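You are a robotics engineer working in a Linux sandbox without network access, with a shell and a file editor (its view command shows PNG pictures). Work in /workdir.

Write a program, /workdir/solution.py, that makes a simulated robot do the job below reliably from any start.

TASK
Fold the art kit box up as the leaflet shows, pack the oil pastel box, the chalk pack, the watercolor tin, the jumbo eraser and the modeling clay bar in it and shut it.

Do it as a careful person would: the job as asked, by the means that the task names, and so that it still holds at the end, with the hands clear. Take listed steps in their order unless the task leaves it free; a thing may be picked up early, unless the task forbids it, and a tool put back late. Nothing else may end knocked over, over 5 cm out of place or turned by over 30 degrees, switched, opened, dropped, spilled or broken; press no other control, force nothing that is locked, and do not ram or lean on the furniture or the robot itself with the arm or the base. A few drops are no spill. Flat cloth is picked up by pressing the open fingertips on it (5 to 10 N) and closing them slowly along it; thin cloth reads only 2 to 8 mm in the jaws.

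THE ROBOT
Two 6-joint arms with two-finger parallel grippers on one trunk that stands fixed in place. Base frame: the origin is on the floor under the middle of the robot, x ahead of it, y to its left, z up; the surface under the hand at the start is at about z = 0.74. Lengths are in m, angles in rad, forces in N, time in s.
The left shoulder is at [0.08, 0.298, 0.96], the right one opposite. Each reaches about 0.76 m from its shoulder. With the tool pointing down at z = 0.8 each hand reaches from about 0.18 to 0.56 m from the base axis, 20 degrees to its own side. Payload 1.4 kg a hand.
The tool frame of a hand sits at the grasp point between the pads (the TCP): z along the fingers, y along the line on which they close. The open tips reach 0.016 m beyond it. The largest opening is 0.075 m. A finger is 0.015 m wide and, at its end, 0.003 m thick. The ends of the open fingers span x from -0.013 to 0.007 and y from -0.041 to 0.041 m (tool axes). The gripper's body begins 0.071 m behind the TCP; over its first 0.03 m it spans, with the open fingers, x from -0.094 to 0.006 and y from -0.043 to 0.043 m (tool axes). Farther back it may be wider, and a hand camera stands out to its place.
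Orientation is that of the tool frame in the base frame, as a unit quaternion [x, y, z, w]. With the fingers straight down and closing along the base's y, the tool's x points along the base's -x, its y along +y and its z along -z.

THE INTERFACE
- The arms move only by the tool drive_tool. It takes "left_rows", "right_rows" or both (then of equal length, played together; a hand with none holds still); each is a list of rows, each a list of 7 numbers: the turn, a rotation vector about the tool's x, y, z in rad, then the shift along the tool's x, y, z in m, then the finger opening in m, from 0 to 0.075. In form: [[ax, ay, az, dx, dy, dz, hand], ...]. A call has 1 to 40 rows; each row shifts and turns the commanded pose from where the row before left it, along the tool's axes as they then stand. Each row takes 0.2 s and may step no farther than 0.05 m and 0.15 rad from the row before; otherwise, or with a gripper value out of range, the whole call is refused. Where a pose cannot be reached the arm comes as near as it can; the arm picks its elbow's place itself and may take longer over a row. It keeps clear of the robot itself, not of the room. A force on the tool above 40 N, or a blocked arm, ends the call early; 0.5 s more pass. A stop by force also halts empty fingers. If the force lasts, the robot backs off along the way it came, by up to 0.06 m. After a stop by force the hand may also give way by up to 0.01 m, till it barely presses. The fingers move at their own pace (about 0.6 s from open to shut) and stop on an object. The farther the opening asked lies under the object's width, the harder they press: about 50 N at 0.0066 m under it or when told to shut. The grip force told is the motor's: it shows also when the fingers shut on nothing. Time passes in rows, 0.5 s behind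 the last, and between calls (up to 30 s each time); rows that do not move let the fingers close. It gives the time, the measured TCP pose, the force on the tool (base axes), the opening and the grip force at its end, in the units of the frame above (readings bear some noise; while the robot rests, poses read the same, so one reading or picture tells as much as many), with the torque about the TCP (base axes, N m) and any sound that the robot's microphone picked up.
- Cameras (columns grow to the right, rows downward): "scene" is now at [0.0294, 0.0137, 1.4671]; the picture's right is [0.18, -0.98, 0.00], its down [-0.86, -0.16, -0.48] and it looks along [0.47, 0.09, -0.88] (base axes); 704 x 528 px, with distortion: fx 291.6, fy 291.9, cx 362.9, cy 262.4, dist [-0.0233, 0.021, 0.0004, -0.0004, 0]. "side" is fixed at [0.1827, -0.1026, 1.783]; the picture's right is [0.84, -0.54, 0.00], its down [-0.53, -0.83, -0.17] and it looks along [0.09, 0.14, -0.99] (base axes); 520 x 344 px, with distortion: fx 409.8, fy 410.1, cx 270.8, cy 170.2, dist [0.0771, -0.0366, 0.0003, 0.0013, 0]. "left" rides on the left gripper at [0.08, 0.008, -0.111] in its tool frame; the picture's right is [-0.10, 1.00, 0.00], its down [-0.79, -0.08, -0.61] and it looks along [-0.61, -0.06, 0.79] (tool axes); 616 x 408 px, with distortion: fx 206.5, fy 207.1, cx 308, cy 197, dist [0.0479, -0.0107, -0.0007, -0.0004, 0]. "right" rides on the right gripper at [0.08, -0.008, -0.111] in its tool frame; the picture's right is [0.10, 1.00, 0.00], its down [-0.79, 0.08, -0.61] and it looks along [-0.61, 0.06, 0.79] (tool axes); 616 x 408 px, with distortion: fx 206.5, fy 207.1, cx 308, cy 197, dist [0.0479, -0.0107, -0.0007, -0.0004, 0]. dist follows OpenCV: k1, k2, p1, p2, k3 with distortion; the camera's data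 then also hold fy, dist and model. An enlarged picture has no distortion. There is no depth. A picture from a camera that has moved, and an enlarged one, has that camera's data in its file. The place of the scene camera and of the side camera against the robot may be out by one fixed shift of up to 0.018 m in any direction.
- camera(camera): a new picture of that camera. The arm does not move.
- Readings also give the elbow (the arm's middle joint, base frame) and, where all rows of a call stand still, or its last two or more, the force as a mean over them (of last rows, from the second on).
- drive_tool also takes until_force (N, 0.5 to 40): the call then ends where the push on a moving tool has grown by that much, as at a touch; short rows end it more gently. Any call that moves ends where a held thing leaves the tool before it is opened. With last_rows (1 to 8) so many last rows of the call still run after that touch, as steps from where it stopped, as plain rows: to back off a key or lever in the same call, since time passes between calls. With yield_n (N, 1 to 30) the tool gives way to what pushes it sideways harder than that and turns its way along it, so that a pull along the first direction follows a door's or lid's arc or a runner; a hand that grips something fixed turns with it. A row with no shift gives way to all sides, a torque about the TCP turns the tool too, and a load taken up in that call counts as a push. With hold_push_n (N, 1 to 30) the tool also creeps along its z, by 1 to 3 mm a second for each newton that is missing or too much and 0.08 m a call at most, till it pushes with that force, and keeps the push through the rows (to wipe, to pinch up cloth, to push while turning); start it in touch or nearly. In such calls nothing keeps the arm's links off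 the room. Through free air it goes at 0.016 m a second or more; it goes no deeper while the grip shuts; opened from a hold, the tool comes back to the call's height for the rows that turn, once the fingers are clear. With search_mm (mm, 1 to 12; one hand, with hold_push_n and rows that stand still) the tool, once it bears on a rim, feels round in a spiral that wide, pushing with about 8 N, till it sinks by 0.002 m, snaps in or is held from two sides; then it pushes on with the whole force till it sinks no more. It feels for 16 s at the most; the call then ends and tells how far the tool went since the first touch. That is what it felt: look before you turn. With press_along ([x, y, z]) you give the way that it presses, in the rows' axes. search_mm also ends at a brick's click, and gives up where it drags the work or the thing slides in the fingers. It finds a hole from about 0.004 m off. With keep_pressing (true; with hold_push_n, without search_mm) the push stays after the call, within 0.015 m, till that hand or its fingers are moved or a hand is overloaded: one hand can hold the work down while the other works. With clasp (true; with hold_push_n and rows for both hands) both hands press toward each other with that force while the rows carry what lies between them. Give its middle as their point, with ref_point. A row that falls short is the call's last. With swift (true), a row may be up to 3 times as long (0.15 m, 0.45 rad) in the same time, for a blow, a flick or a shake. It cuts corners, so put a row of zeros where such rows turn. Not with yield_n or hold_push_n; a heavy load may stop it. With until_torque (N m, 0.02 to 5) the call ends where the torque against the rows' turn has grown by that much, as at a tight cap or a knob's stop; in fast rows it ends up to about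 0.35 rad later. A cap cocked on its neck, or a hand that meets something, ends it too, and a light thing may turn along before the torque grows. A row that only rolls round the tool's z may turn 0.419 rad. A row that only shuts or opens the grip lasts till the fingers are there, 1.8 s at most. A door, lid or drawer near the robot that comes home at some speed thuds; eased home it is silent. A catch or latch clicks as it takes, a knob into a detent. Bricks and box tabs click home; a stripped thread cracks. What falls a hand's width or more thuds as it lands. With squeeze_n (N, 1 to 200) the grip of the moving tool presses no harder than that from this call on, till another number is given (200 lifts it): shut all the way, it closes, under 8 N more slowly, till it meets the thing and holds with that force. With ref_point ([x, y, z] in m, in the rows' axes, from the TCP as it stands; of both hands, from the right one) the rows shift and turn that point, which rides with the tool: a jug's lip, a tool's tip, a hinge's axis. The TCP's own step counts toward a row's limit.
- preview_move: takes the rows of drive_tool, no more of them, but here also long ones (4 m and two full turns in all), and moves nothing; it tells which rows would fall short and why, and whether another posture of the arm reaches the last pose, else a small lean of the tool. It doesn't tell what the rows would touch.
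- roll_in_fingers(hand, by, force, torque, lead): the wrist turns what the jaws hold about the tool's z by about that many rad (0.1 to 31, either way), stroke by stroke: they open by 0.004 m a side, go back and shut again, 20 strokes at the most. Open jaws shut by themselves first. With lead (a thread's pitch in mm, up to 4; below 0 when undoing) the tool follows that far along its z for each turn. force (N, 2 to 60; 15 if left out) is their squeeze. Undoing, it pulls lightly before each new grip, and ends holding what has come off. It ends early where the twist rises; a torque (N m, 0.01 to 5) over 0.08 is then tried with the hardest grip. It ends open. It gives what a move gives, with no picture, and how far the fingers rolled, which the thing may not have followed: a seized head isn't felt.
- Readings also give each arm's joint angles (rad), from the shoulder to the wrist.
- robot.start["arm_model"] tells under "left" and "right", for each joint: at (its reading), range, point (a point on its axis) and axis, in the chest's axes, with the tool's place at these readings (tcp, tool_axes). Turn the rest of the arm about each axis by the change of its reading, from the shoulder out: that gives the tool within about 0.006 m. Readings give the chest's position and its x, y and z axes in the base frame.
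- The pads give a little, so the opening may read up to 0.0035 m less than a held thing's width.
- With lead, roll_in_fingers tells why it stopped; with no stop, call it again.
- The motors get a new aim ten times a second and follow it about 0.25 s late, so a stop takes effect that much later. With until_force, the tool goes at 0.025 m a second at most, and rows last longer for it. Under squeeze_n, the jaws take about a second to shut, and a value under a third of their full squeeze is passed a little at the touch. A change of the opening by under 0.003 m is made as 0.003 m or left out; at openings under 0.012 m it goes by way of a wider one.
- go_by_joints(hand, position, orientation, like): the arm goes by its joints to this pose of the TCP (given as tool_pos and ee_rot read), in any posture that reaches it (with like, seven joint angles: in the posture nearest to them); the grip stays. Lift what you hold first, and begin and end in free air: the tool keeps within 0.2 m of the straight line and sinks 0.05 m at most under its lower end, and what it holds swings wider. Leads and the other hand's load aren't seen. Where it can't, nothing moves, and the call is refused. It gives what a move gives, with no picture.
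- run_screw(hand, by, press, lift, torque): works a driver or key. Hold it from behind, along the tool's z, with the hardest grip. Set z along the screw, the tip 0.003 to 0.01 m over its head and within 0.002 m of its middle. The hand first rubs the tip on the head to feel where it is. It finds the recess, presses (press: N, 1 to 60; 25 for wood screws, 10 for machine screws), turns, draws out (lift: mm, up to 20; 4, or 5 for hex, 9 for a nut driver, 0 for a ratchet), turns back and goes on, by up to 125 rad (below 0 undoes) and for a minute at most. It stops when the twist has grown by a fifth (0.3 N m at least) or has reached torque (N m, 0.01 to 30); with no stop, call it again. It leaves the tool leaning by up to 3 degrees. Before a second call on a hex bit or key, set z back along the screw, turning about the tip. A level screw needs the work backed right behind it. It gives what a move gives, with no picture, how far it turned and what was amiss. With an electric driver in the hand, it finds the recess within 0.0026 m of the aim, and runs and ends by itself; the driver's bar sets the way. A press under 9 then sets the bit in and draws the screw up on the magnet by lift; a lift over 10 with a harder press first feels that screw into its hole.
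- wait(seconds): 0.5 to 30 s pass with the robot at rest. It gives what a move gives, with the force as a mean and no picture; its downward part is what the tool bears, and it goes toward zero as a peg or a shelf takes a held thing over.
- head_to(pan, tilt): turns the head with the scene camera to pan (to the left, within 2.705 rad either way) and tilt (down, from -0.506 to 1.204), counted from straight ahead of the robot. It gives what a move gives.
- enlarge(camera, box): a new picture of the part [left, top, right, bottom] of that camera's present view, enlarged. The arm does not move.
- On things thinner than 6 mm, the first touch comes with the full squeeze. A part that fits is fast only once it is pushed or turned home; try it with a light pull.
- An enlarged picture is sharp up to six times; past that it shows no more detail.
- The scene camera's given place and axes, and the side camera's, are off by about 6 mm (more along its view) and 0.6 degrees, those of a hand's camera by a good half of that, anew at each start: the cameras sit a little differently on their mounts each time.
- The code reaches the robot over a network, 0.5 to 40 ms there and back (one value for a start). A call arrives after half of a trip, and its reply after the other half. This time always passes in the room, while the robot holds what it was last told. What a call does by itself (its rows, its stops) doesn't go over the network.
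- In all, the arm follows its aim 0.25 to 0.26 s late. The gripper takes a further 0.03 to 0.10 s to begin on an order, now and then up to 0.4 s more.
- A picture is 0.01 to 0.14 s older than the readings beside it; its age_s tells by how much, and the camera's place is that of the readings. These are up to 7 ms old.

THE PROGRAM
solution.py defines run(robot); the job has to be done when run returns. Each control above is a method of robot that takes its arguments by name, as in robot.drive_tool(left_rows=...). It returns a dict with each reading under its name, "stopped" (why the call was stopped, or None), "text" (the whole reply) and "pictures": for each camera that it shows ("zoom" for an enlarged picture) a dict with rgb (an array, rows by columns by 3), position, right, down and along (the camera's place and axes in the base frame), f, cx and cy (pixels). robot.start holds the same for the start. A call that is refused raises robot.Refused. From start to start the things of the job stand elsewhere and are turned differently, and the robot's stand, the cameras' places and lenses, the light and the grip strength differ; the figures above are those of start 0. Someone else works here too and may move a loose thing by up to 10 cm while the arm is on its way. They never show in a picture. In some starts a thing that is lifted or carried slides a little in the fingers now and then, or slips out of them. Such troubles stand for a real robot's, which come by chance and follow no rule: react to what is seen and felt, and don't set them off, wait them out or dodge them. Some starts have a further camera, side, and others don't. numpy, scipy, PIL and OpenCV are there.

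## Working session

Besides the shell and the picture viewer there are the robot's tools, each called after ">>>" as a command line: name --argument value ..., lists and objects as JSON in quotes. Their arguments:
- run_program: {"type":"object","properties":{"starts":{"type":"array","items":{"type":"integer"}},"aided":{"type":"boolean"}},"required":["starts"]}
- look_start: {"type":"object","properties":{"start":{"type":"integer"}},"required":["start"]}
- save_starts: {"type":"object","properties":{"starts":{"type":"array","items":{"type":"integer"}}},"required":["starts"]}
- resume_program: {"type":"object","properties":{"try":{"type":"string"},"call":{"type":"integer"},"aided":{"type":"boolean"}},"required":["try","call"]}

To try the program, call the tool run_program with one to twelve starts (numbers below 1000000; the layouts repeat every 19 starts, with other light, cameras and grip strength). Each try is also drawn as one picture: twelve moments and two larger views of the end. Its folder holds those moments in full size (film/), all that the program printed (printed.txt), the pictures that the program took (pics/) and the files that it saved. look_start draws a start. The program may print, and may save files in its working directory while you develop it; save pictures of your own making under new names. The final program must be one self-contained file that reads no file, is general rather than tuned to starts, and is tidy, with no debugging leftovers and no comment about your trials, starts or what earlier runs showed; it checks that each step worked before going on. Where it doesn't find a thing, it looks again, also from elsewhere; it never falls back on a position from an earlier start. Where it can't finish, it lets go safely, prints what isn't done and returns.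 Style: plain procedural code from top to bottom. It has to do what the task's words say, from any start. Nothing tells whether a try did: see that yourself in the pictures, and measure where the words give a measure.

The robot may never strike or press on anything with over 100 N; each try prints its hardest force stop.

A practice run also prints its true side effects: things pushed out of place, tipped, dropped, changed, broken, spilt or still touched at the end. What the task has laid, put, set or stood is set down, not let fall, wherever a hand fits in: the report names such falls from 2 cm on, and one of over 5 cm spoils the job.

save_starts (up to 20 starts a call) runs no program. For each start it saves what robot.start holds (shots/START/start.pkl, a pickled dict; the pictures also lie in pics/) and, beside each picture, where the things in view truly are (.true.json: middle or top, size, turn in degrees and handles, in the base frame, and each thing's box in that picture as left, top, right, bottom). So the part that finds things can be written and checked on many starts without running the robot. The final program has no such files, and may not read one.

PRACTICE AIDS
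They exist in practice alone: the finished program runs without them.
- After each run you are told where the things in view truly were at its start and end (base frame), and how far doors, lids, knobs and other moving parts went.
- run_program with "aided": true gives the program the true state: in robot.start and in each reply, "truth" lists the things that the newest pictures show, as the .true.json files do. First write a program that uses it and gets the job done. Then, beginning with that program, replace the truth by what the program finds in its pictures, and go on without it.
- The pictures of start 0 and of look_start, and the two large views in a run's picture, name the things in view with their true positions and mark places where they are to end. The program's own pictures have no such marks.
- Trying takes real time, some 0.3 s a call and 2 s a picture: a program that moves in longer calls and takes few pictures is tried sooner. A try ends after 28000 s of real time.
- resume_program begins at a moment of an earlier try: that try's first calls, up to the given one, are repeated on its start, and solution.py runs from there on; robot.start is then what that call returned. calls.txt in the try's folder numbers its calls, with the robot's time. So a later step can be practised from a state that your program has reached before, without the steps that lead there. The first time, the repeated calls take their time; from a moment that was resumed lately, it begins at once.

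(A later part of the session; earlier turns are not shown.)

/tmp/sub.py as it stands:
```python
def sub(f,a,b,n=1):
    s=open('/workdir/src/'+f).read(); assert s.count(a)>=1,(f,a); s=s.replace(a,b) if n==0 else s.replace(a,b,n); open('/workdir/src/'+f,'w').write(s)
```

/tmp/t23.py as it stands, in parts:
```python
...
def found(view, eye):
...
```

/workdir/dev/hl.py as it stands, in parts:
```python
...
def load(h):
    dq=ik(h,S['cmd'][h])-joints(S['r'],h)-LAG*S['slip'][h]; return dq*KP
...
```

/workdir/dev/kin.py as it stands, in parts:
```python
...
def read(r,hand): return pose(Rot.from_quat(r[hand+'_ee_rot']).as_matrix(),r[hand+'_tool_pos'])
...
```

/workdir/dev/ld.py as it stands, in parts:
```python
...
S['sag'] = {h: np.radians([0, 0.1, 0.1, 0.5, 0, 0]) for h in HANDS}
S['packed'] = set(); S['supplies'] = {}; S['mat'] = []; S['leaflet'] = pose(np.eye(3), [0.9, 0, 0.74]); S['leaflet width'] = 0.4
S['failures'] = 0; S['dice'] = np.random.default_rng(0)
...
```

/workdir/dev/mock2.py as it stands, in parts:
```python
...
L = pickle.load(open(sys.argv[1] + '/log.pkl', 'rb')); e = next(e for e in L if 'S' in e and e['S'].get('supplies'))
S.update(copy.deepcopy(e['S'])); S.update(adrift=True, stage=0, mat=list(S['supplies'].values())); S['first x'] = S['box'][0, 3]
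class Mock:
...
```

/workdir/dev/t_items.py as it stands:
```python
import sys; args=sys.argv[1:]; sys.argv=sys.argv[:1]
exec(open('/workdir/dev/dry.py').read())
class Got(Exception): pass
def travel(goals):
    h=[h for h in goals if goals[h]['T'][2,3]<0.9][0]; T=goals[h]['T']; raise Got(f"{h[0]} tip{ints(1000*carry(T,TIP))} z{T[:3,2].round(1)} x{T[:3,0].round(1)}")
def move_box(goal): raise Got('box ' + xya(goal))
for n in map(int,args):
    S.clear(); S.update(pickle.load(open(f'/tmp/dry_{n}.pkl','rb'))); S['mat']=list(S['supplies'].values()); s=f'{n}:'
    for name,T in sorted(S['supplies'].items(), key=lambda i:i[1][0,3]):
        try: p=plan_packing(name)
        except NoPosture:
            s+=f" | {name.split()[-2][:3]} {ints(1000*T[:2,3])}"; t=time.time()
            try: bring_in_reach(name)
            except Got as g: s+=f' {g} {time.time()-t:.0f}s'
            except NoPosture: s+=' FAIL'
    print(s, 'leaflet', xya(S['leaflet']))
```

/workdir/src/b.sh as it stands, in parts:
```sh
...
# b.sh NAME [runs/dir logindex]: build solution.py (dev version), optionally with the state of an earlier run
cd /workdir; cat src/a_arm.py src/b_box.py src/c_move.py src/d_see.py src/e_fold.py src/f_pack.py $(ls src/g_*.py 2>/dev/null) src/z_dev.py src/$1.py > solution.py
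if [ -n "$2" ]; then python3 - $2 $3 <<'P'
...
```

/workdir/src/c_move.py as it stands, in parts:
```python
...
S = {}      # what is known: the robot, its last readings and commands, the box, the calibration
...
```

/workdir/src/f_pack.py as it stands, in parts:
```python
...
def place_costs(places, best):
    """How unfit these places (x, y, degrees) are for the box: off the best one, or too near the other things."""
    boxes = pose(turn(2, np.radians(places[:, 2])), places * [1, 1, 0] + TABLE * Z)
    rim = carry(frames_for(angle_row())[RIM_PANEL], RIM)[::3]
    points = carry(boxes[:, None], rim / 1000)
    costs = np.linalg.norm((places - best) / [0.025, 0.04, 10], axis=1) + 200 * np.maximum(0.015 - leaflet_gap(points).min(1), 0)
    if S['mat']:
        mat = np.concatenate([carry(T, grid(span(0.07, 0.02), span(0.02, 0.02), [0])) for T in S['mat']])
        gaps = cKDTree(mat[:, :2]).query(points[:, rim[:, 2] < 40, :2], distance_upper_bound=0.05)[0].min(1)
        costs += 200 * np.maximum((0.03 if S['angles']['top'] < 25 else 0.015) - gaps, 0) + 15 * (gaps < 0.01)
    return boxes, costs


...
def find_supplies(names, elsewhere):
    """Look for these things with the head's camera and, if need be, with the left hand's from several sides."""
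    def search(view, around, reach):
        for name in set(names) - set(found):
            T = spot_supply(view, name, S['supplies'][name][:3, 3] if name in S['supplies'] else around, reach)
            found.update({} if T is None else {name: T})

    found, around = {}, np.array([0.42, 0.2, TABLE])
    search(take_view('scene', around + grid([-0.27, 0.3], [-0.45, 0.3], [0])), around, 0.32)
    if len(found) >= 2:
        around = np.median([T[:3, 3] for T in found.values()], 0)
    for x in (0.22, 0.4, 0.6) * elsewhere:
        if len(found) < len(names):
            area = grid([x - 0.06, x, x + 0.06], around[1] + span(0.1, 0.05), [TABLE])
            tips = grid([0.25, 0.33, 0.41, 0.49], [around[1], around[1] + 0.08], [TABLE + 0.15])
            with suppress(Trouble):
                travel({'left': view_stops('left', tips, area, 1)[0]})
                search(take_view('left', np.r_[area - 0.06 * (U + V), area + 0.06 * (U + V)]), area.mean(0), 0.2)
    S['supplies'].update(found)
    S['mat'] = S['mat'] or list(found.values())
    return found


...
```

```bash
cd /workdir; python3 - <<'E'
exec(open('/tmp/sub.py').read())
sub('f_pack.py',"    S['mat'] = S['mat'] or list(found.values())\n","    S['mat'] = found | S['mat']\n")
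sub('f_pack.py',"for T in S['mat']])","for T in S['mat'].values()])")
sub('d_see.py',"mat=[]","mat={}")
sub('z_dev.py',"mat=[]","mat={}")
E
sed -i "s/S\['mat'\] = \[\]/S['mat'] = {}/" dev/ld.py; sed -i "s/list(S\['supplies'\].values())/dict(S['supplies'])/" dev/dry2.py dev/t_items.py dev/mock2.py
python3 - <<'E'
s=open('/workdir/dev/mock2.py').read()
s=s.replace("S.update(adrift=True,","n = int(sys.argv[1].split('start')[1]) % 19; S['supplies'] = pickle.load(open(f'/tmp/dry_{n}.pkl', 'rb'))['supplies']; S.update(adrift=True,")
open('/workdir/dev/mock2.py','w').write(s)
E
src/b.sh x8; export OMP_NUM_THREADS=1; (python3 dev/mock2.py /workdir/runs/104_start29 > /tmp/m1.txt 2>&1; cp /tmp/mock/out.txt /tmp/o1.txt) ; cat /tmp/m1.txt; grep "^==\|trouble\|TROUBLE\|CRASH\|^way" /tmp/o1.txt | cut -c1-110 | tail -28
```

```text
mock t=844.5 cpu=113 preview max [34.     0.76   2.743]
== 535.3 far wing {'far wing': 70} 0s
== 562.8 far wing {'far wing': 99} 0s
== 587.5 near wing move 0.418 -0.100 8 4s
== 603.8 near wing {'near wing': 99} 0s
== 630.7 flap move 0.393 -0.120 -16 1s
== 644.6 flap {'back': 5, 'lid': 22, 'flap': 58} 1s
== 669.9 pack chalk pack
way chalk pack [321 84]  left 0.9
way chalk pack [321 84]  left 0.9
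== 687.9 pack watercolor tin
way watercolor tin [394 97]  left 0.7
way watercolor tin [394 97]  left 0.7
== 706.1 pack modeling clay bar
== 706.1 pack oil pastel box
way oil pastel box [243 96]  left 1.0
way oil pastel box [243 96]  left 1.0
== 725.7 pack jumbo eraser
way jumbo eraser [458 86]  left 0.0
way jumbo eraser [458 86]  left 0.0
== 742.3 modeling clay bar move 0.368 -0.140 -36 17s
== 755.0 pack watercolor tin
way watercolor tin [438 -93]  left 0.9
way watercolor tin [438 -93]  left 0.9
== 771.8 pack modeling clay bar
way modeling clay bar [516 98]  left 3.4
way modeling clay bar [516 98]  left 3.4
== 795.9 lid move 0.393 -0.120 -16 1s
== 808.0 lid {'back': 88, 'lid': 94, 'flap': 86} 0s
```

>>> run_program --starts '[38,39,61,44,48,49,53,55,56,43,54,41]' --aided true

```text
start 38: the program ran to its end; ended at 1227 s after 629 calls; force stops 0; side effects: none; picture: runs/107_start38/film.png
truly, at the start (base frame, m): art kit box middle [0.408, -0.028, 0.741], turned 144.0 degrees; oil pastel box middle [0.496, 0.301, 0.754], turned -76.0 degrees; art kit box inside top [0.407, -0.03, 0.743], turned 144.0 degrees; chalk pack middle [0.417, 0.297, 0.755], turned -80.0 degrees; watercolor tin middle [0.348, 0.271, 0.753], turned -76.0 degrees; jumbo eraser middle [0.283, 0.27, 0.754], turned -80.0 degrees; modeling clay bar middle [0.229, 0.246, 0.755], turned -76.0 degrees; art kit box right side middle [0.296, 0.052, 0.741], turned to 0.0 degrees (shut 90.0, open 0.0); art kit box right back ear middle [0.228, -0.044, 0.741], turned to 0.0 degrees (shut 90.0, open 0.0); art kit box back wall middle [0.34, -0.125, 0.741], turned to -0.0 degrees (shut 90.0, open 0.0); art kit box right front ear middle [0.364, 0.148, 0.741], turned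 to -0.0 degrees (shut 90.0, open 0.0); art kit box right lid wing middle [0.168, -0.145, 0.741], turned to 0.0 degrees (shut 90.0, open 0.0); supplies mat middle [0.367, 0.281, 0.742], turned -78.0 degrees; art kit box front wall middle [0.477, 0.068, 0.741], turned to -0.0 degrees (shut 90.0, open 0.0); art kit box lid middle [0.274, -0.216, 0.741], turned to 0.0 degrees (shut 90.0, open 0.0); art kit box wall top middle [0.494, 0.092, 0.741], turned to -0.0 degrees (shut 90.0, open 0.0)
truly, at the end (base frame, m): art kit box middle [0.434, -0.066, 0.741], turned 152.0 degrees; oil pastel box middle [0.367, -0.063, 0.752], turned -117.0 degrees; art kit box inside top [0.433, -0.067, 0.743], turned 152.0 degrees; chalk pack middle [0.456, -0.092, 0.753], turned 152.0 degrees; watercolor tin middle [0.484, -0.047, 0.751], turned -28.0 degrees; jumbo eraser middle [0.408, 0.0, 0.752], turned -27.0 degrees; modeling clay bar middle [0.425, -0.129, 0.757], turned -27.0 degrees; supplies mat middle [0.367, 0.281, 0.742], turned -78.0 degrees; art kit box right front ear middle [0.402, 0.051, 0.768], turned to 89.6 degrees (shut 90.0, open 0.0); art kit box wall top middle [0.475, 0.012, 0.795], turned to 83.1 degrees (shut 90.0, open 0.0); art kit box right side middle [0.335, -0.014, 0.768], turned to 89.6 degrees (shut 90.0, open 0.0); art kit box right lid wing middle [0.339, -0.021, 0.77], turned to 96.7 degrees (shut 90.0, open 0.0); art kit box front wall middle [0.477, 0.015, 0.768], turned to 89.5 degrees (shut 90.0, open 0.0); art kit box inner wall middle [0.473, 0.009, 0.769], turned to 96.0 degrees (shut 90.0, open 0.0); art kit box lid flap middle [0.471, 0.005, 0.766], turned to 85.5 degrees (shut 90.0, open 0.0); art kit box left back ear middle [0.465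, -0.183, 0.768], turned to 89.5 degrees (shut 90.0, open 0.0)
truly, parts that move: art kit box right side turns from 90 (shut) to 0 (open) degrees: 0 at the start, 0 to 159 on the way, 89.6 at the end; art kit box right back ear turns from 90 (shut) to 0 (open) degrees: 0 at the start, -72.3 to 161.5 on the way, 90 at the end; art kit box back wall turns from 90 (shut) to 0 (open) degrees: -0 at the start, -0.3 to 90.5 on the way, 87.8 at the end; art kit box right front ear turns from 90 (shut) to 0 (open) degrees: -0 at the start, -68.1 to 159.6 on the way, 89.6 at the end; art kit box right lid wing turns from 90 (shut) to 0 (open) degrees: 0 at the start, 0 to 172 on the way, 96.7 at the end; art kit box front wall turns from 90 (shut) to 0 (open) degrees: -0 at the start, -0.1 to 90.6 on the way, 89.5 at the end; art kit box lid turns from 90 (shut) to 0 (open) degrees: 0 at the start, -0.1 to 94.4 on the way, 94.4 at the end; art kit box wall top turns from 90 (shut) to 0 (open) degrees: -0 at the start, -0 to 101.3 on the way, 83.1 at the end

start 39: the program ran to its end; ended at 1369 s after 649 calls; force stops 0; side effects: none; picture: runs/107_start39/film.png
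truly, at the start (base frame, m): art kit box middle [0.348, -0.221, 0.741], turned -163.0 degrees; oil pastel box middle [0.513, 0.103, 0.754], turned -99.0 degrees; art kit box inside top [0.349, -0.223, 0.743], turned -163.0 degrees; chalk pack middle [0.439, 0.131, 0.755], turned -103.0 degrees; watercolor tin middle [0.365, 0.133, 0.753], turned -99.0 degrees; jumbo eraser middle [0.305, 0.157, 0.754], turned -103.0 degrees; modeling clay bar middle [0.246, 0.157, 0.755], turned -99.0 degrees; art kit box front wall middle [0.313, -0.109, 0.741], turned to -0.0 degrees (shut 90.0, open 0.0); supplies mat middle [0.387, 0.135, 0.742], turned -101.0 degrees; art kit box wall top middle [0.304, -0.08, 0.741], turned to -0.0 degrees (shut 90.0, open 0.0); art kit box inner wall middle [0.295, -0.052, 0.741], turned to -0.0 degrees (shut 90.0, open 0.0); art kit box right front ear middle [0.181, -0.151, 0.741], turned to -0.0 degrees (shut 90.0, open 0.0); art kit box left front ear middle [0.445, -0.068, 0.741], turned to -0.0 degrees (shut 90.0, open 0.0); art kit box right side middle [0.217, -0.263, 0.741], turned to 0.0 degrees (shut 90.0, open 0.0); art kit box left side middle [0.48, -0.18, 0.741], turned to 0.0 degrees (shut 90.0, open 0.0); art kit box back wall middle [0.384, -0.334, 0.741], turned to -0.0 degrees (shut 90.0, open 0.0)
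truly, at the end (base frame, m): art kit box middle [0.431, -0.071, 0.741], turned 159.0 degrees; oil pastel box middle [0.365, -0.077, 0.752], turned -111.0 degrees; art kit box inside top [0.431, -0.073, 0.743], turned 159.0 degrees; chalk pack middle [0.462, -0.098, 0.753], turned -21.0 degrees; watercolor tin middle [0.478, -0.05, 0.751], turned -20.0 degrees; jumbo eraser middle [0.396, -0.006, 0.752], turned -21.0 degrees; modeling clay bar middle [0.428, -0.137, 0.753], turned -21.0 degrees; supplies mat middle [0.387, 0.136, 0.742], turned -101.0 degrees; art kit box right front ear middle [0.387, 0.041, 0.768], turned to 89.6 degrees (shut 90.0, open 0.0); art kit box wall top middle [0.464, 0.011, 0.795], turned to 83.3 degrees (shut 90.0, open 0.0); art kit box front wall middle [0.465, 0.014, 0.768], turned to 89.5 degrees (shut 90.0, open 0.0); art kit box inner wall middle [0.462, 0.008, 0.769], turned to 95.8 degrees (shut 90.0, open 0.0); art kit box lid flap middle [0.461, 0.003, 0.766], turned to 85.6 degrees (shut 90.0, open 0.0); art kit box right side middle [0.327, -0.031, 0.768], turned to 89.6 degrees (shut 90.0, open 0.0); art kit box right lid wing middle [0.333, -0.037, 0.771], turned to 97.7 degrees (shut 90.0, open 0.0); art kit box left back ear middle [0.476, -0.184, 0.768], turned to 89.5 degrees (shut 90.0, open 0.0)
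truly, parts that move: art kit box front wall turns from 90 (shut) to 0 (open) degrees: -0 at the start, -0 to 90.6 on the way, 89.5 at the end; art kit box wall top turns from 90 (shut) to 0 (open) degrees: -0 at the start, -0 to 100.8 on the way, 83.3 at the end; art kit box inner wall turns from 90 (shut) to 0 (open) degrees: -0 at the start, -1.5 to 109.4 on the way, 95.8 at the end; art kit box right front ear turns from 90 (shut) to 0 (open) degrees: -0 at the start, -77.9 to 160.6 on the way, 89.6 at the end; art kit box left front ear turns from 90 (shut) to 0 (open) degrees: -0 at the start, -75.8 to 161.8 on the way, 89.6 at the end; art kit box right side turns from 90 (shut) to 0 (open) degrees: 0 at the start, 0 to 160.8 on the way, 89.6 at the end; art kit box left side turns from 90 (shut) to 0 (open) degrees: 0 at the start, 0 to 160.2 on the way, 89.6 at the end; art kit box back wall turns from 90 (shut) to 0 (open) degrees: -0 at the start, -0.4 to 90.5 on the way, 87.9 at the end

start 61: the program ran to its end; ended at 1278 s after 691 calls; force stops 0; side effects: none; picture: runs/107_start61/film.png
truly, at the start (base frame, m): art kit box middle [0.318, -0.24, 0.741], turned -176.0 degrees; oil pastel box middle [0.188, 0.151, 0.754], turned 99.0 degrees; art kit box inside top [0.318, -0.241, 0.743], turned -176.0 degrees; chalk pack middle [0.267, 0.148, 0.755], turned 95.0 degrees; watercolor tin middle [0.338, 0.168, 0.753], turned 99.0 degrees; jumbo eraser middle [0.403, 0.164, 0.754], turned 95.0 degrees; modeling clay bar middle [0.459, 0.183, 0.755], turned 99.0 degrees; art kit box front wall middle [0.309, -0.122, 0.741], turned to -0.0 degrees (shut 90.0, open 0.0); art kit box wall top middle [0.307, -0.092,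 0.741], turned to -0.0 degrees (shut 90.0, open 0.0); supplies mat middle [0.317, 0.16, 0.742], turned 97.0 degrees; art kit box inner wall middle [0.305, -0.063, 0.741], turned to -0.0 degrees (shut 90.0, open 0.0); art kit box left front ear middle [0.447, -0.112, 0.741], turned to -0.0 degrees (shut 90.0, open 0.0); art kit box right front ear middle [0.172, -0.133, 0.741], turned to -0.0 degrees (shut 90.0, open 0.0); art kit box left side middle [0.456, -0.229, 0.741], turned to 0.0 degrees (shut 90.0, open 0.0); art kit box right side middle [0.18, -0.25, 0.741], turned to 0.0 degrees (shut 90.0, open 0.0); art kit box back wall middle [0.327, -0.357, 0.741], turned to -0.0 degrees (shut 90.0, open 0.0)
truly, at the end (base frame, m): art kit box middle [0.425, -0.076, 0.741], turned 147.0 degrees; oil pastel box middle [0.36, -0.065, 0.752], turned -123.0 degrees; art kit box inside top [0.424, -0.077, 0.743], turned 147.0 degrees; chalk pack middle [0.446, -0.109, 0.753], turned 147.0 degrees; watercolor tin middle [0.367, 0.172, 0.753], turned 103.0 degrees; jumbo eraser middle [0.404, -0.011, 0.752], turned 147.0 degrees; modeling clay bar middle [0.413, -0.144, 0.753], turned 147.0 degrees; supplies mat middle [0.34, 0.162, 0.742], turned 97.0 degrees; art kit box lid flap middle [0.256, -0.333, 0.835], turned to 55.6 degrees (shut 90.0, open 0.0); art kit box right side middle [0.332, -0.014, 0.768], turned to 89.1 degrees (shut 90.0, open 0.0); art kit box left lid wing middle [0.392, -0.316, 0.799], turned to 97.5 degrees (shut 90.0, open 0.0); art kit box wall top middle [0.474, -0.002, 0.795], turned to 81.9 degrees (shut 90.0, open 0.0); art kit box front wall middle [0.476, 0.001, 0.768], turned to 89.5 degrees (shut 90.0, open 0.0); art kit box inner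 wall middle [0.472, -0.005, 0.769], turned to 97.3 degrees (shut 90.0, open 0.0); art kit box right back ear middle [0.305, -0.107, 0.768], turned to 82.3 degrees (shut 90.0, open 0.0); art kit box lid middle [0.302, -0.263, 0.779], turned to 19.0 degrees (shut 90.0, open 0.0)
truly, parts that move: art kit box front wall turns from 90 (shut) to 0 (open) degrees: -0 at the start, -0.1 to 90.5 on the way, 89.5 at the end; art kit box wall top turns from 90 (shut) to 0 (open) degrees: -0 at the start, -0 to 103.5 on the way, 81.9 at the end; art kit box inner wall turns from 90 (shut) to 0 (open) degrees: -0 at the start, -1.6 to 110.7 on the way, 97.3 at the end; art kit box left front ear turns from 90 (shut) to 0 (open) degrees: -0 at the start, -74.6 to 161.5 on the way, 89.6 at the end; art kit box right front ear turns from 90 (shut) to 0 (open) degrees: -0 at the start, -77.1 to 158.7 on the way, 89.6 at the end; art kit box left side turns from 90 (shut) to 0 (open) degrees: 0 at the start, 0 to 159.8 on the way, 88.8 at the end; art kit box right side turns from 90 (shut) to 0 (open) degrees: 0 at the start, 0 to 160.6 on the way, 89.1 at the end; art kit box back wall turns from 90 (shut) to 0 (open) degrees: -0 at the start, -0.4 to 90.5 on the way, 4 at the end

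start 44: the program ran to its end; ended at 1320 s after 589 calls; force stops 0; side effects: none; picture: runs/107_start44/film.png
truly, at the start (base frame, m): art kit box middle [0.362, -0.227, 0.741], turned 178.0 degrees; oil pastel box middle [0.483, 0.138, 0.754], turned -96.0 degrees; art kit box inside top [0.362, -0.228, 0.743], turned 178.0 degrees; chalk pack middle [0.408, 0.161, 0.755], turned -100.0 degrees; watercolor tin middle [0.334, 0.159, 0.753], turned -96.0 degrees; jumbo eraser middle [0.272, 0.18, 0.754], turned -100.0 degrees; modeling clay bar middle [0.213, 0.176, 0.755], turned -96.0 degrees; supplies mat middle [0.355, 0.162, 0.742], turned -98.0 degrees; art kit box right front ear middle [0.229, -0.103, 0.741], turned to -0.0 degrees (shut 90.0, open 0.0); art kit box wall top middle [0.368, -0.079, 0.741], turned to -0.0 degrees (shut 90.0, open 0.0); art kit box inner wall middle [0.369, -0.049, 0.741], turned to -0.0 degrees (shut 90.0, open 0.0); art kit box front wall middle [0.367, -0.108, 0.741], turned to -0.0 degrees (shut 90.0, open 0.0); art kit box right side middle [0.224, -0.221, 0.741], turned to 0.0 degrees (shut 90.0, open 0.0); art kit box left front ear middle [0.505, -0.115, 0.741], turned to -0.0 degrees (shut 90.0, open 0.0); art kit box right back ear middle [0.219, -0.338, 0.741], turned to 0.0 degrees (shut 90.0, open 0.0); art kit box left side middle [0.5, -0.232, 0.741], turned to 0.0 degrees (shut 90.0, open 0.0)
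truly, at the end (base frame, m): art kit box middle [0.415, -0.067, 0.741], turned 158.0 degrees; oil pastel box middle [0.346, -0.076, 0.752], turned -111.0 degrees; art kit box inside top [0.414, -0.069, 0.743], turned 158.0 degrees; chalk pack middle [0.453, -0.093, 0.753], turned -23.0 degrees; watercolor tin middle [0.47, -0.043, 0.751], turned -22.0 degrees; jumbo eraser middle [0.383, -0.002, 0.752], turned -22.0 degrees; modeling clay bar middle [0.418, -0.13, 0.753], turned -22.0 degrees; supplies mat middle [0.355, 0.162, 0.742], turned -98.0 degrees; art kit box right front ear middle [0.32, 0.074, 0.768], turned to -73.3 degrees (shut 90.0, open 0.0); art kit box wall top middle [0.447, 0.015, 0.795], turned to 82.8 degrees (shut 90.0, open 0.0); art kit box front wall middle [0.449, 0.018, 0.768], turned to 89.5 degrees (shut 90.0, open 0.0); art kit box inner wall middle [0.446, 0.012, 0.769], turned to 96.4 degrees (shut 90.0, open 0.0); art kit box lid flap middle [0.444, 0.007, 0.766], turned to 85.4 degrees (shut 90.0, open 0.0); art kit box right side middle [0.311, -0.026, 0.768], turned to 89.7 degrees (shut 90.0, open 0.0); art kit box right lid wing middle [0.316, -0.033, 0.77], turned to 97.1 degrees (shut 90.0, open 0.0); art kit box left back ear middle [0.458, -0.18, 0.768], turned to 89.5 degrees (shut 90.0, open 0.0)
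truly, parts that move: art kit box right front ear turns from 90 (shut) to 0 (open) degrees: -0 at the start, -140 to 0.3 on the way, -73.3 at the end; art kit box wall top turns from 90 (shut) to 0 (open) degrees: -0 at the start, -0.1 to 103.1 on the way, 82.8 at the end; art kit box inner wall turns from 90 (shut) to 0 (open) degrees: -0 at the start, -1.6 to 110.9 on the way, 96.4 at the end; art kit box front wall turns from 90 (shut) to 0 (open) degrees: -0 at the start, -0.1 to 90.6 on the way, 89.5 at the end; art kit box right side turns from 90 (shut) to 0 (open) degrees: 0 at the start, 0 to 160.9 on the way, 89.7 at the end; art kit box left front ear turns from 90 (shut) to 0 (open) degrees: -0 at the start, -75.7 to 159.7 on the way, 89.6 at the end; art kit box right back ear turns from 90 (shut) to 0 (open) degrees: 0 at the start, -78 to 159.9 on the way, 90 at the end; art kit box left side turns from 90 (shut) to 0 (open) degrees: 0 at the start, 0 to 160.2 on the way, 89.7 at the end

start 48: the program ran to its end; ended at 896 s after 464 calls; force stops 1, the hardest at 40 N; side effects: art box is still touched; art box front is still touched; art box roll is still touched; art box inner is still touched; picture: runs/107_start48/film.png
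truly, at the start (base frame, m): art kit box middle [0.347, -0.227, 0.741], turned 155.0 degrees; oil pastel box middle [0.243, 0.096, 0.754], turned 93.0 degrees; art kit box inside top [0.346, -0.229, 0.743], turned 155.0 degrees; chalk pack middle [0.321, 0.084, 0.755], turned 89.0 degrees; watercolor tin middle [0.394, 0.097, 0.753], turned 93.0 degrees; jumbo eraser middle [0.458, 0.086, 0.754], turned 89.0 degrees; modeling clay bar middle [0.516, 0.098, 0.755], turned 93.0 degrees; art kit box front wall middle [0.398, -0.12, 0.741], turned to -0.0 degrees (shut 90.0, open 0.0); art kit box wall top middle [0.41, -0.093, 0.741], turned to -0.0 degrees (shut 90.0, open 0.0); art kit box inner wall middle [0.423, -0.067, 0.741], turned to -0.0 degrees (shut 90.0, open 0.0); art kit box right side middle [0.222, -0.168, 0.741], turned to 0.0 degrees (shut 90.0, open 0.0); art kit box right front ear middle [0.273, -0.062, 0.741], turned to -0.0 degrees (shut 90.0, open 0.0); art kit box left side middle [0.472, -0.286, 0.741], turned to 0.0 degrees (shut 90.0, open 0.0); art kit box left front ear middle [0.522, -0.18, 0.741], turned to -0.0 degrees (shut 90.0, open 0.0); art kit box back wall middle [0.296, -0.334, 0.741], turned to -0.0 degrees (shut 90.0, open 0.0); art kit box right back ear middle [0.172, -0.274, 0.741], turned to 0.0 degrees (shut 90.0, open 0.0)
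truly, at the end (base frame, m): art kit box middle [0.334, 0.213, 1.015], turned 149.0 degrees; oil pastel box middle [0.243, 0.096, 0.754], turned 93.0 degrees; art kit box inside top [0.333, 0.211, 1.016], turned 149.0 degrees; chalk pack middle [0.321, 0.084, 0.755], turned 89.0 degrees; watercolor tin middle [0.394, 0.097, 0.753], turned 93.0 degrees; jumbo eraser middle [0.458, 0.086, 0.754], turned 89.0 degrees; modeling clay bar middle [0.516, 0.098, 0.755], turned 93.0 degrees; art kit box front wall middle [0.377, 0.296, 1.037], turned to 87.3 degrees (shut 90.0, open 0.0); art kit box inner wall middle [0.365, 0.284, 1.052], turned to 133.5 degrees (shut 90.0, open 0.0); art kit box wall top middle [0.371, 0.303, 1.065], turned to 2.5 degrees (shut 90.0, open 0.0); art kit box right front ear middle [0.263, 0.367, 0.996], turned to -79.5 degrees (shut 90.0, open 0.0); art kit box right side middle [0.237, 0.273, 1.008], turned to 89.3 degrees (shut 90.0, open 0.0); art kit box left front ear middle [0.442, 0.252, 1.059], turned to 89.5 degrees (shut 90.0, open 0.0); art kit box left side middle [0.419, 0.162, 1.072], turned to 91.7 degrees (shut 90.0, open 0.0); art kit box right back ear middle [0.212, 0.181, 1.02], turned to 83.3 degrees (shut 90.0, open 0.0); art kit box back wall middle [0.272, 0.112, 1.018], turned to -3.6 degrees (shut 90.0, open 0.0)
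truly, parts that move: art kit box front wall turns from 90 (shut) to 0 (open) degrees: -0 at the start, -0.1 to 90.7 on the way, 87.3 at the end; art kit box wall top turns from 90 (shut) to 0 (open) degrees: -0 at the start, -0.9 to 57.5 on the way, 2.5 at the end; art kit box inner wall turns from 90 (shut) to 0 (open) degrees: -0 at the start, -2.2 to 133.5 on the way, 133.5 at the end; art kit box right side turns from 90 (shut) to 0 (open) degrees: 0 at the start, 0 to 160.5 on the way, 89.3 at the end; art kit box right front ear turns from 90 (shut) to 0 (open) degrees: -0 at the start, -140.1 to 0.2 on the way, -79.5 at the end; art kit box left side turns from 90 (shut) to 0 (open) degrees: 0 at the start, 0 to 160.7 on the way, 91.7 at the end; art kit box left front ear turns from 90 (shut) to 0 (open) degrees: -0 at the start, -77.4 to 162.7 on the way, 89.5 at the end; art kit box back wall turns from 90 (shut) to 0 (open) degrees: -0 at the start, -3.6 to 11.2 on the way, -3.6 at the end

start 49: the program ran to its end; ended at 1265 s after 622 calls; force stops 0; side effects: none; picture: runs/107_start49/film.png
truly, at the start (base frame, m): art kit box middle [0.391, -0.215, 0.741], turned 170.0 degrees; oil pastel box middle [0.242, 0.159, 0.754], turned 88.0 degrees; art kit box inside top [0.391, -0.216, 0.743], turned 170.0 degrees; chalk pack middle [0.319, 0.141, 0.755], turned 84.0 degrees; watercolor tin middle [0.392, 0.148, 0.753], turned 88.0 degrees; jumbo eraser middle [0.455, 0.131, 0.754], turned 84.0 degrees; modeling clay bar middle [0.514, 0.139, 0.755], turned 88.0 degrees; art kit box right front ear middle [0.276, -0.075, 0.741], turned to -0.0 degrees (shut 90.0, open 0.0); supplies mat middle [0.371, 0.143, 0.742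], turned 86.0 degrees; art kit box front wall middle [0.412, -0.098, 0.741], turned to -0.0 degrees (shut 90.0, open 0.0); art kit box right side middle [0.255, -0.19, 0.741], turned to 0.0 degrees (shut 90.0, open 0.0); art kit box wall top middle [0.417, -0.069, 0.741], turned to -0.0 degrees (shut 90.0, open 0.0); art kit box inner wall middle [0.422, -0.04, 0.741], turned to -0.0 degrees (shut 90.0, open 0.0); art kit box right back ear middle [0.235, -0.306, 0.741], turned to 0.0 degrees (shut 90.0, open 0.0); art kit box back wall middle [0.371, -0.331, 0.741], turned to -0.0 degrees (shut 90.0, open 0.0); art kit box left front ear middle [0.548, -0.123, 0.741], turned to -0.0 degrees (shut 90.0, open 0.0)
truly, at the end (base frame, m): art kit box middle [0.433, -0.067, 0.741], turned 159.0 degrees; oil pastel box middle [0.365, -0.073, 0.752], turned 70.0 degrees; art kit box inside top [0.433, -0.068, 0.743], turned 159.0 degrees; chalk pack middle [0.46, -0.091, 0.753], turned 159.0 degrees; watercolor tin middle [0.488, -0.044, 0.751], turned 159.0 degrees; jumbo eraser middle [0.4, -0.002, 0.752], turned -21.0 degrees; modeling clay bar middle [0.438, -0.133, 0.753], turned 158.0 degrees; supplies mat middle [0.371, 0.143, 0.742], turned 86.0 degrees; art kit box right front ear middle [0.389, 0.046, 0.768], turned to 89.6 degrees (shut 90.0, open 0.0); art kit box wall top middle [0.466, 0.016, 0.795], turned to 83.0 degrees (shut 90.0, open 0.0); art kit box front wall middle [0.467, 0.019, 0.768], turned to 89.5 degrees (shut 90.0, open 0.0); art kit box inner wall middle [0.464, 0.012, 0.769], turned to 96.2 degrees (shut 90.0, open 0.0); art kit box lid flap middle [0.463, 0.008, 0.766], turned to 85.4 degrees (shut 90.0, open 0.0); art kit box right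 side middle [0.329, -0.026, 0.768], turned to 89.7 degrees (shut 90.0, open 0.0); art kit box right lid wing middle [0.335, -0.033, 0.77], turned to 97.4 degrees (shut 90.0, open 0.0); art kit box left back ear middle [0.478, -0.179, 0.768], turned to 89.5 degrees (shut 90.0, open 0.0)
truly, parts that move: art kit box right front ear turns from 90 (shut) to 0 (open) degrees: -0 at the start, -74.7 to 158.4 on the way, 89.6 at the end; art kit box front wall turns from 90 (shut) to 0 (open) degrees: -0 at the start, -0.1 to 90.5 on the way, 89.5 at the end; art kit box right side turns from 90 (shut) to 0 (open) degrees: 0 at the start, 0 to 159.9 on the way, 89.7 at the end; art kit box wall top turns from 90 (shut) to 0 (open) degrees: -0 at the start, -0 to 102.8 on the way, 83 at the end; art kit box inner wall turns from 90 (shut) to 0 (open) degrees: -0 at the start, -1.6 to 110.9 on the way, 96.2 at the end; art kit box right back ear turns from 90 (shut) to 0 (open) degrees: 0 at the start, -74.7 to 160.3 on the way, 90 at the end; art kit box back wall turns from 90 (shut) to 0 (open) degrees: -0 at the start, -0.4 to 90.5 on the way, 87.8 at the end; art kit box left front ear turns from 90 (shut) to 0 (open) degrees: -0 at the start, -76.4 to 163.3 on the way, 89.6 at the end

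start 53: the program ran to its end; ended at 1388 s after 663 calls; force stops 0; side effects: none; picture: runs/107_start53/film.png
truly, at the start (base frame, m): art kit box middle [0.485, -0.25, 0.741], turned 165.0 degrees; oil pastel box middle [0.617, 0.118, 0.754], turned -87.0 degrees; art kit box inside top [0.485, -0.252, 0.743], turned 165.0 degrees; chalk pack middle [0.539, 0.129, 0.755], turned -91.0 degrees; watercolor tin middle [0.466, 0.117, 0.753], turned -87.0 degrees; jumbo eraser middle [0.402, 0.128, 0.754], turned -91.0 degrees; modeling clay bar middle [0.344, 0.115, 0.755], turned -87.0 degrees; art kit box right front ear middle [0.381, -0.102, 0.741], turned to -0.0 degrees (shut 90.0, open 0.0); art kit box right side middle [0.352, -0.216, 0.741], turned to 0.0 degrees (shut 90.0, open 0.0); art kit box front wall middle [0.515, -0.136, 0.741], turned to -0.0 degrees (shut 90.0, open 0.0); art kit box right back ear middle [0.322, -0.329, 0.741], turned to 0.0 degrees (shut 90.0, open 0.0); art kit box wall top middle [0.523, -0.107, 0.741], turned to -0.0 degrees (shut 90.0, open 0.0); supplies mat middle [0.487, 0.123, 0.742], turned -89.0 degrees; art kit box inner wall middle [0.53, -0.079, 0.741], turned to -0.0 degrees (shut 90.0, open 0.0); art kit box back wall middle [0.455, -0.365, 0.741], turned to -0.0 degrees (shut 90.0, open 0.0); art kit box right lid wing middle [0.302, -0.445, 0.741], turned to 0.0 degrees (shut 90.0, open 0.0)
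truly, at the end (base frame, m): art kit box middle [0.427, -0.095, 0.741], turned 156.0 degrees; oil pastel box middle [0.364, -0.094, 0.752], turned -114.0 degrees; art kit box inside top [0.427, -0.097, 0.743], turned 156.0 degrees; chalk pack middle [0.457, -0.125, 0.753], turned -23.0 degrees; watercolor tin middle [0.481, -0.077, 0.751], turned -25.0 degrees; jumbo eraser middle [0.393, -0.029, 0.752], turned -23.0 degrees; modeling clay bar middle [0.424, -0.162, 0.753], turned -23.0 degrees; supplies mat middle [0.488, 0.129, 0.742], turned -91.0 degrees; art kit box right front ear middle [0.388, 0.019, 0.768], turned to 89.6 degrees (shut 90.0, open 0.0); art kit box wall top middle [0.463, -0.014, 0.795], turned to 86.3 degrees (shut 90.0, open 0.0); art kit box front wall middle [0.465, -0.011, 0.768], turned to 89.5 degrees (shut 90.0, open 0.0); art kit box inner wall middle [0.462, -0.018, 0.769], turned to 92.9 degrees (shut 90.0, open 0.0); art kit box left back ear middle [0.467, -0.209, 0.768], turned to 89.5 degrees (shut 90.0, open 0.0); art kit box back wall middle [0.39, -0.18, 0.768], turned to 87.9 degrees (shut 90.0, open 0.0); art kit box lid flap middle [0.46, -0.022, 0.766], turned to 85.5 degrees (shut 90.0, open 0.0); art kit box right side middle [0.325, -0.05, 0.768], turned to 89.6 degrees (shut 90.0, open 0.0)
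truly, parts that move: art kit box right front ear turns from 90 (shut) to 0 (open) degrees: -0 at the start, -76 to 162.2 on the way, 89.6 at the end; art kit box right side turns from 90 (shut) to 0 (open) degrees: 0 at the start, 0 to 160.3 on the way, 89.6 at the end; art kit box front wall turns from 90 (shut) to 0 (open) degrees: -0 at the start, -0.1 to 90.5 on the way, 89.5 at the end; art kit box right back ear turns from 90 (shut) to 0 (open) degrees: 0 at the start, -75.9 to 159.2 on the way, 90 at the end; art kit box wall top turns from 90 (shut) to 0 (open) degrees: -0 at the start, -0 to 100.9 on the way, 86.3 at the end; art kit box inner wall turns from 90 (shut) to 0 (open) degrees: -0 at the start, -0.5 to 109.6 on the way, 92.9 at the end; art kit box back wall turns from 90 (shut) to 0 (open) degrees: -0 at the start, -0.3 to 90.5 on the way, 87.9 at the end; art kit box right lid wing turns from 90 (shut) to 0 (open) degrees: 0 at the start, 0 to 172 on the way, 97.8 at the end

start 55: the program ran to its end; ended at 1182 s after 597 calls; force stops 0; side effects: none; picture: runs/107_start55/film.png
truly, at the start (base frame, m): art kit box middle [0.382, -0.216, 0.741], turned 176.0 degrees; oil pastel box middle [0.557, 0.155, 0.754], turned -81.0 degrees; art kit box inside top [0.382, -0.218, 0.743], turned 176.0 degrees; chalk pack middle [0.478, 0.158, 0.755], turned -85.0 degrees; watercolor tin middle [0.407, 0.137, 0.753], turned -81.0 degrees; jumbo eraser middle [0.342, 0.142, 0.754], turned -85.0 degrees; modeling clay bar middle [0.286, 0.124, 0.755], turned -81.0 degrees; art kit box right front ear middle [0.252, -0.09, 0.741], turned to -0.0 degrees (shut 90.0, open 0.0); art kit box front wall middle [0.39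, -0.098, 0.741], turned to -0.0 degrees (shut 90.0, open 0.0); art kit box wall top middle [0.392, -0.068, 0.741], turned to -0.0 degrees (shut 90.0, open 0.0); art kit box inner wall middle [0.393, -0.039, 0.741], turned to -0.0 degrees (shut 90.0, open 0.0); art kit box right side middle [0.244, -0.207, 0.741], turned to 0.0 degrees (shut 90.0, open 0.0); art kit box left front ear middle [0.527, -0.107, 0.741], turned to -0.0 degrees (shut 90.0, open 0.0); art kit box right back ear middle [0.237, -0.325, 0.741], turned to 0.0 degrees (shut 90.0, open 0.0); art kit box back wall middle [0.375, -0.334, 0.741], turned to -0.0 degrees (shut 90.0, open 0.0); art kit box left side middle [0.52, -0.224, 0.741], turned to 0.0 degrees (shut 90.0, open 0.0)
truly, at the end (base frame, m): art kit box middle [0.441, -0.06, 0.741], turned 167.0 degrees; oil pastel box middle [0.374, -0.07, 0.752], turned -103.0 degrees; art kit box inside top [0.44, -0.061, 0.743], turned 167.0 degrees; chalk pack middle [0.479, -0.081, 0.753], turned -13.0 degrees; watercolor tin middle [0.487, -0.03, 0.751], turned -13.0 degrees; jumbo eraser middle [0.398, -0.002, 0.752], turned -13.0 degrees; modeling clay bar middle [0.445, -0.124, 0.753], turned 167.0 degrees; supplies mat middle [0.427, 0.146, 0.742], turned -83.0 degrees; art kit box right front ear middle [0.323, 0.055, 0.768], turned to -95.9 degrees (shut 90.0, open 0.0); art kit box wall top middle [0.46, 0.027, 0.795], turned to 83.5 degrees (shut 90.0, open 0.0); art kit box front wall middle [0.461, 0.03, 0.768], turned to 89.5 degrees (shut 90.0, open 0.0); art kit box inner wall middle [0.46, 0.023, 0.769], turned to 95.7 degrees (shut 90.0, open 0.0); art kit box lid flap middle [0.459, 0.018, 0.766], turned to 85.4 degrees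 (shut 90.0, open 0.0); art kit box right side middle [0.332, -0.035, 0.768], turned to 89.7 degrees (shut 90.0, open 0.0); art kit box right lid wing middle [0.338, -0.04, 0.77], turned to 97.2 degrees (shut 90.0, open 0.0); art kit box back wall middle [0.42, -0.15, 0.768], turned to 87.8 degrees (shut 90.0, open 0.0)
truly, parts that move: art kit box right front ear turns from 90 (shut) to 0 (open) degrees: -0 at the start, -140.1 to -0 on the way, -95.9 at the end; art kit box front wall turns from 90 (shut) to 0 (open) degrees: -0 at the start, -0.1 to 90.6 on the way, 89.5 at the end; art kit box wall top turns from 90 (shut) to 0 (open) degrees: -0 at the start, -0 to 94.3 on the way, 83.5 at the end; art kit box inner wall turns from 90 (shut) to 0 (open) degrees: -0 at the start, -1.5 to 108.3 on the way, 95.7 at the end; art kit box right side turns from 90 (shut) to 0 (open) degrees: 0 at the start, 0 to 160.6 on the way, 89.7 at the end; art kit box left front ear turns from 90 (shut) to 0 (open) degrees: -0 at the start, -76.4 to 157 on the way, 89.6 at the end; art kit box right back ear turns from 90 (shut) to 0 (open) degrees: 0 at the start, -76.9 to 160.1 on the way, 90.2 at the end; art kit box back wall turns from 90 (shut) to 0 (open) degrees: -0 at the start, -0.6 to 90.5 on the way, 87.8 at the end

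start 56: the program ran to its end; ended at 1185 s after 567 calls; force stops 0; side effects: none; picture: runs/107_start56/film.png
truly, at the start (base frame, m): art kit box middle [0.488, -0.094, 0.741], turned 153.0 degrees; oil pastel box middle [0.667, 0.253, 0.754], turned -80.0 degrees; art kit box inside top [0.488, -0.095, 0.743], turned 153.0 degrees; chalk pack middle [0.588, 0.254, 0.755], turned -84.0 degrees; watercolor tin middle [0.517, 0.233, 0.753], turned -80.0 degrees; jumbo eraser middle [0.452, 0.236, 0.754], turned -84.0 degrees; modeling clay bar middle [0.396, 0.216, 0.755], turned -80.0 degrees; art kit box right side middle [0.365, -0.032, 0.741], turned to 0.0 degrees (shut 90.0, open 0.0); art kit box right back ear middle [0.312, -0.137, 0.741], turned to 0.0 degrees (shut 90.0, open 0.0); art kit box right front ear middle [0.417, 0.073, 0.741], turned to -0.0 degrees (shut 90.0, open 0.0); art kit box right lid wing middle [0.269, -0.247, 0.741], turned to 0.0 degrees (shut 90.0, open 0.0); supplies mat middle [0.537, 0.241, 0.742], turned -82.0 degrees; art kit box back wall middle [0.436, -0.2, 0.741], turned to -0.0 degrees (shut 90.0, open 0.0); art kit box lid middle [0.385, -0.301, 0.741], turned to -0.0 degrees (shut 90.0, open 0.0); art kit box front wall middle [0.541, 0.012, 0.741], turned to -0.0 degrees (shut 90.0, open 0.0); art kit box wall top middle [0.555, 0.039, 0.741], turned to -0.0 degrees (shut 90.0, open 0.0)
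truly, at the end (base frame, m): art kit box middle [0.429, -0.076, 0.741], turned 159.0 degrees; oil pastel box middle [0.667, 0.253, 0.754], turned -80.0 degrees; art kit box inside top [0.428, -0.078, 0.743], turned 159.0 degrees; chalk pack middle [0.588, 0.254, 0.755], turned -84.0 degrees; watercolor tin middle [0.517, 0.233, 0.753], turned -80.0 degrees; jumbo eraser middle [0.452, 0.236, 0.754], turned -84.0 degrees; modeling clay bar middle [0.396, 0.216, 0.755], turned -80.0 degrees; art kit box lid flap middle [0.328, -0.333, 0.905], turned to -0.9 degrees (shut 90.0, open 0.0); art kit box left lid wing middle [0.458, -0.288, 0.845], turned to 97.2 degrees (shut 90.0, open 0.0); art kit box lid middle [0.356, -0.262, 0.828], turned to 17.2 degrees (shut 90.0, open 0.0); art kit box right lid wing middle [0.252, -0.21, 0.843], turned to 63.6 degrees (shut 90.0, open 0.0); supplies mat middle [0.537, 0.241, 0.742], turned -82.0 degrees; art kit box right front ear middle [0.384, 0.036, 0.769], turned to 89.6 degrees (shut 90.0, open 0.0); art kit box wall top middle [0.461, 0.006, 0.795], turned to 81.2 degrees (shut 90.0, open 0.0); art kit box front wall middle [0.462, 0.01, 0.768], turned to 89.5 degrees (shut 90.0, open 0.0); art kit box inner wall middle [0.459, 0.003, 0.77], turned to 98.0 degrees (shut 90.0, open 0.0)
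truly, parts that move: art kit box right side turns from 90 (shut) to 0 (open) degrees: 0 at the start, 0 to 160.2 on the way, 88.8 at the end; art kit box right back ear turns from 90 (shut) to 0 (open) degrees: 0 at the start, -75.9 to 158.2 on the way, 82.5 at the end; art kit box right front ear turns from 90 (shut) to 0 (open) degrees: -0 at the start, -75.9 to 161.5 on the way, 89.6 at the end; art kit box right lid wing turns from 90 (shut) to 0 (open) degrees: 0 at the start, 0 to 128.1 on the way, 63.6 at the end; art kit box back wall turns from 90 (shut) to 0 (open) degrees: -0 at the start, -0.3 to 90.5 on the way, 28 at the end; art kit box lid turns from 90 (shut) to 0 (open) degrees: -0 at the start, -0.1 to 27.2 on the way, 17.2 at the end; art kit box front wall turns from 90 (shut) to 0 (open) degrees: -0 at the start, -0 to 90.5 on the way, 89.5 at the end; art kit box wall top turns from 90 (shut) to 0 (open) degrees: -0 at the start, -0 to 99.6 on the way, 81.2 at the end

start 43: the program ran to its end; ended at 1049 s after 514 calls; force stops 0; side effects: none; picture: runs/107_start43/film.png
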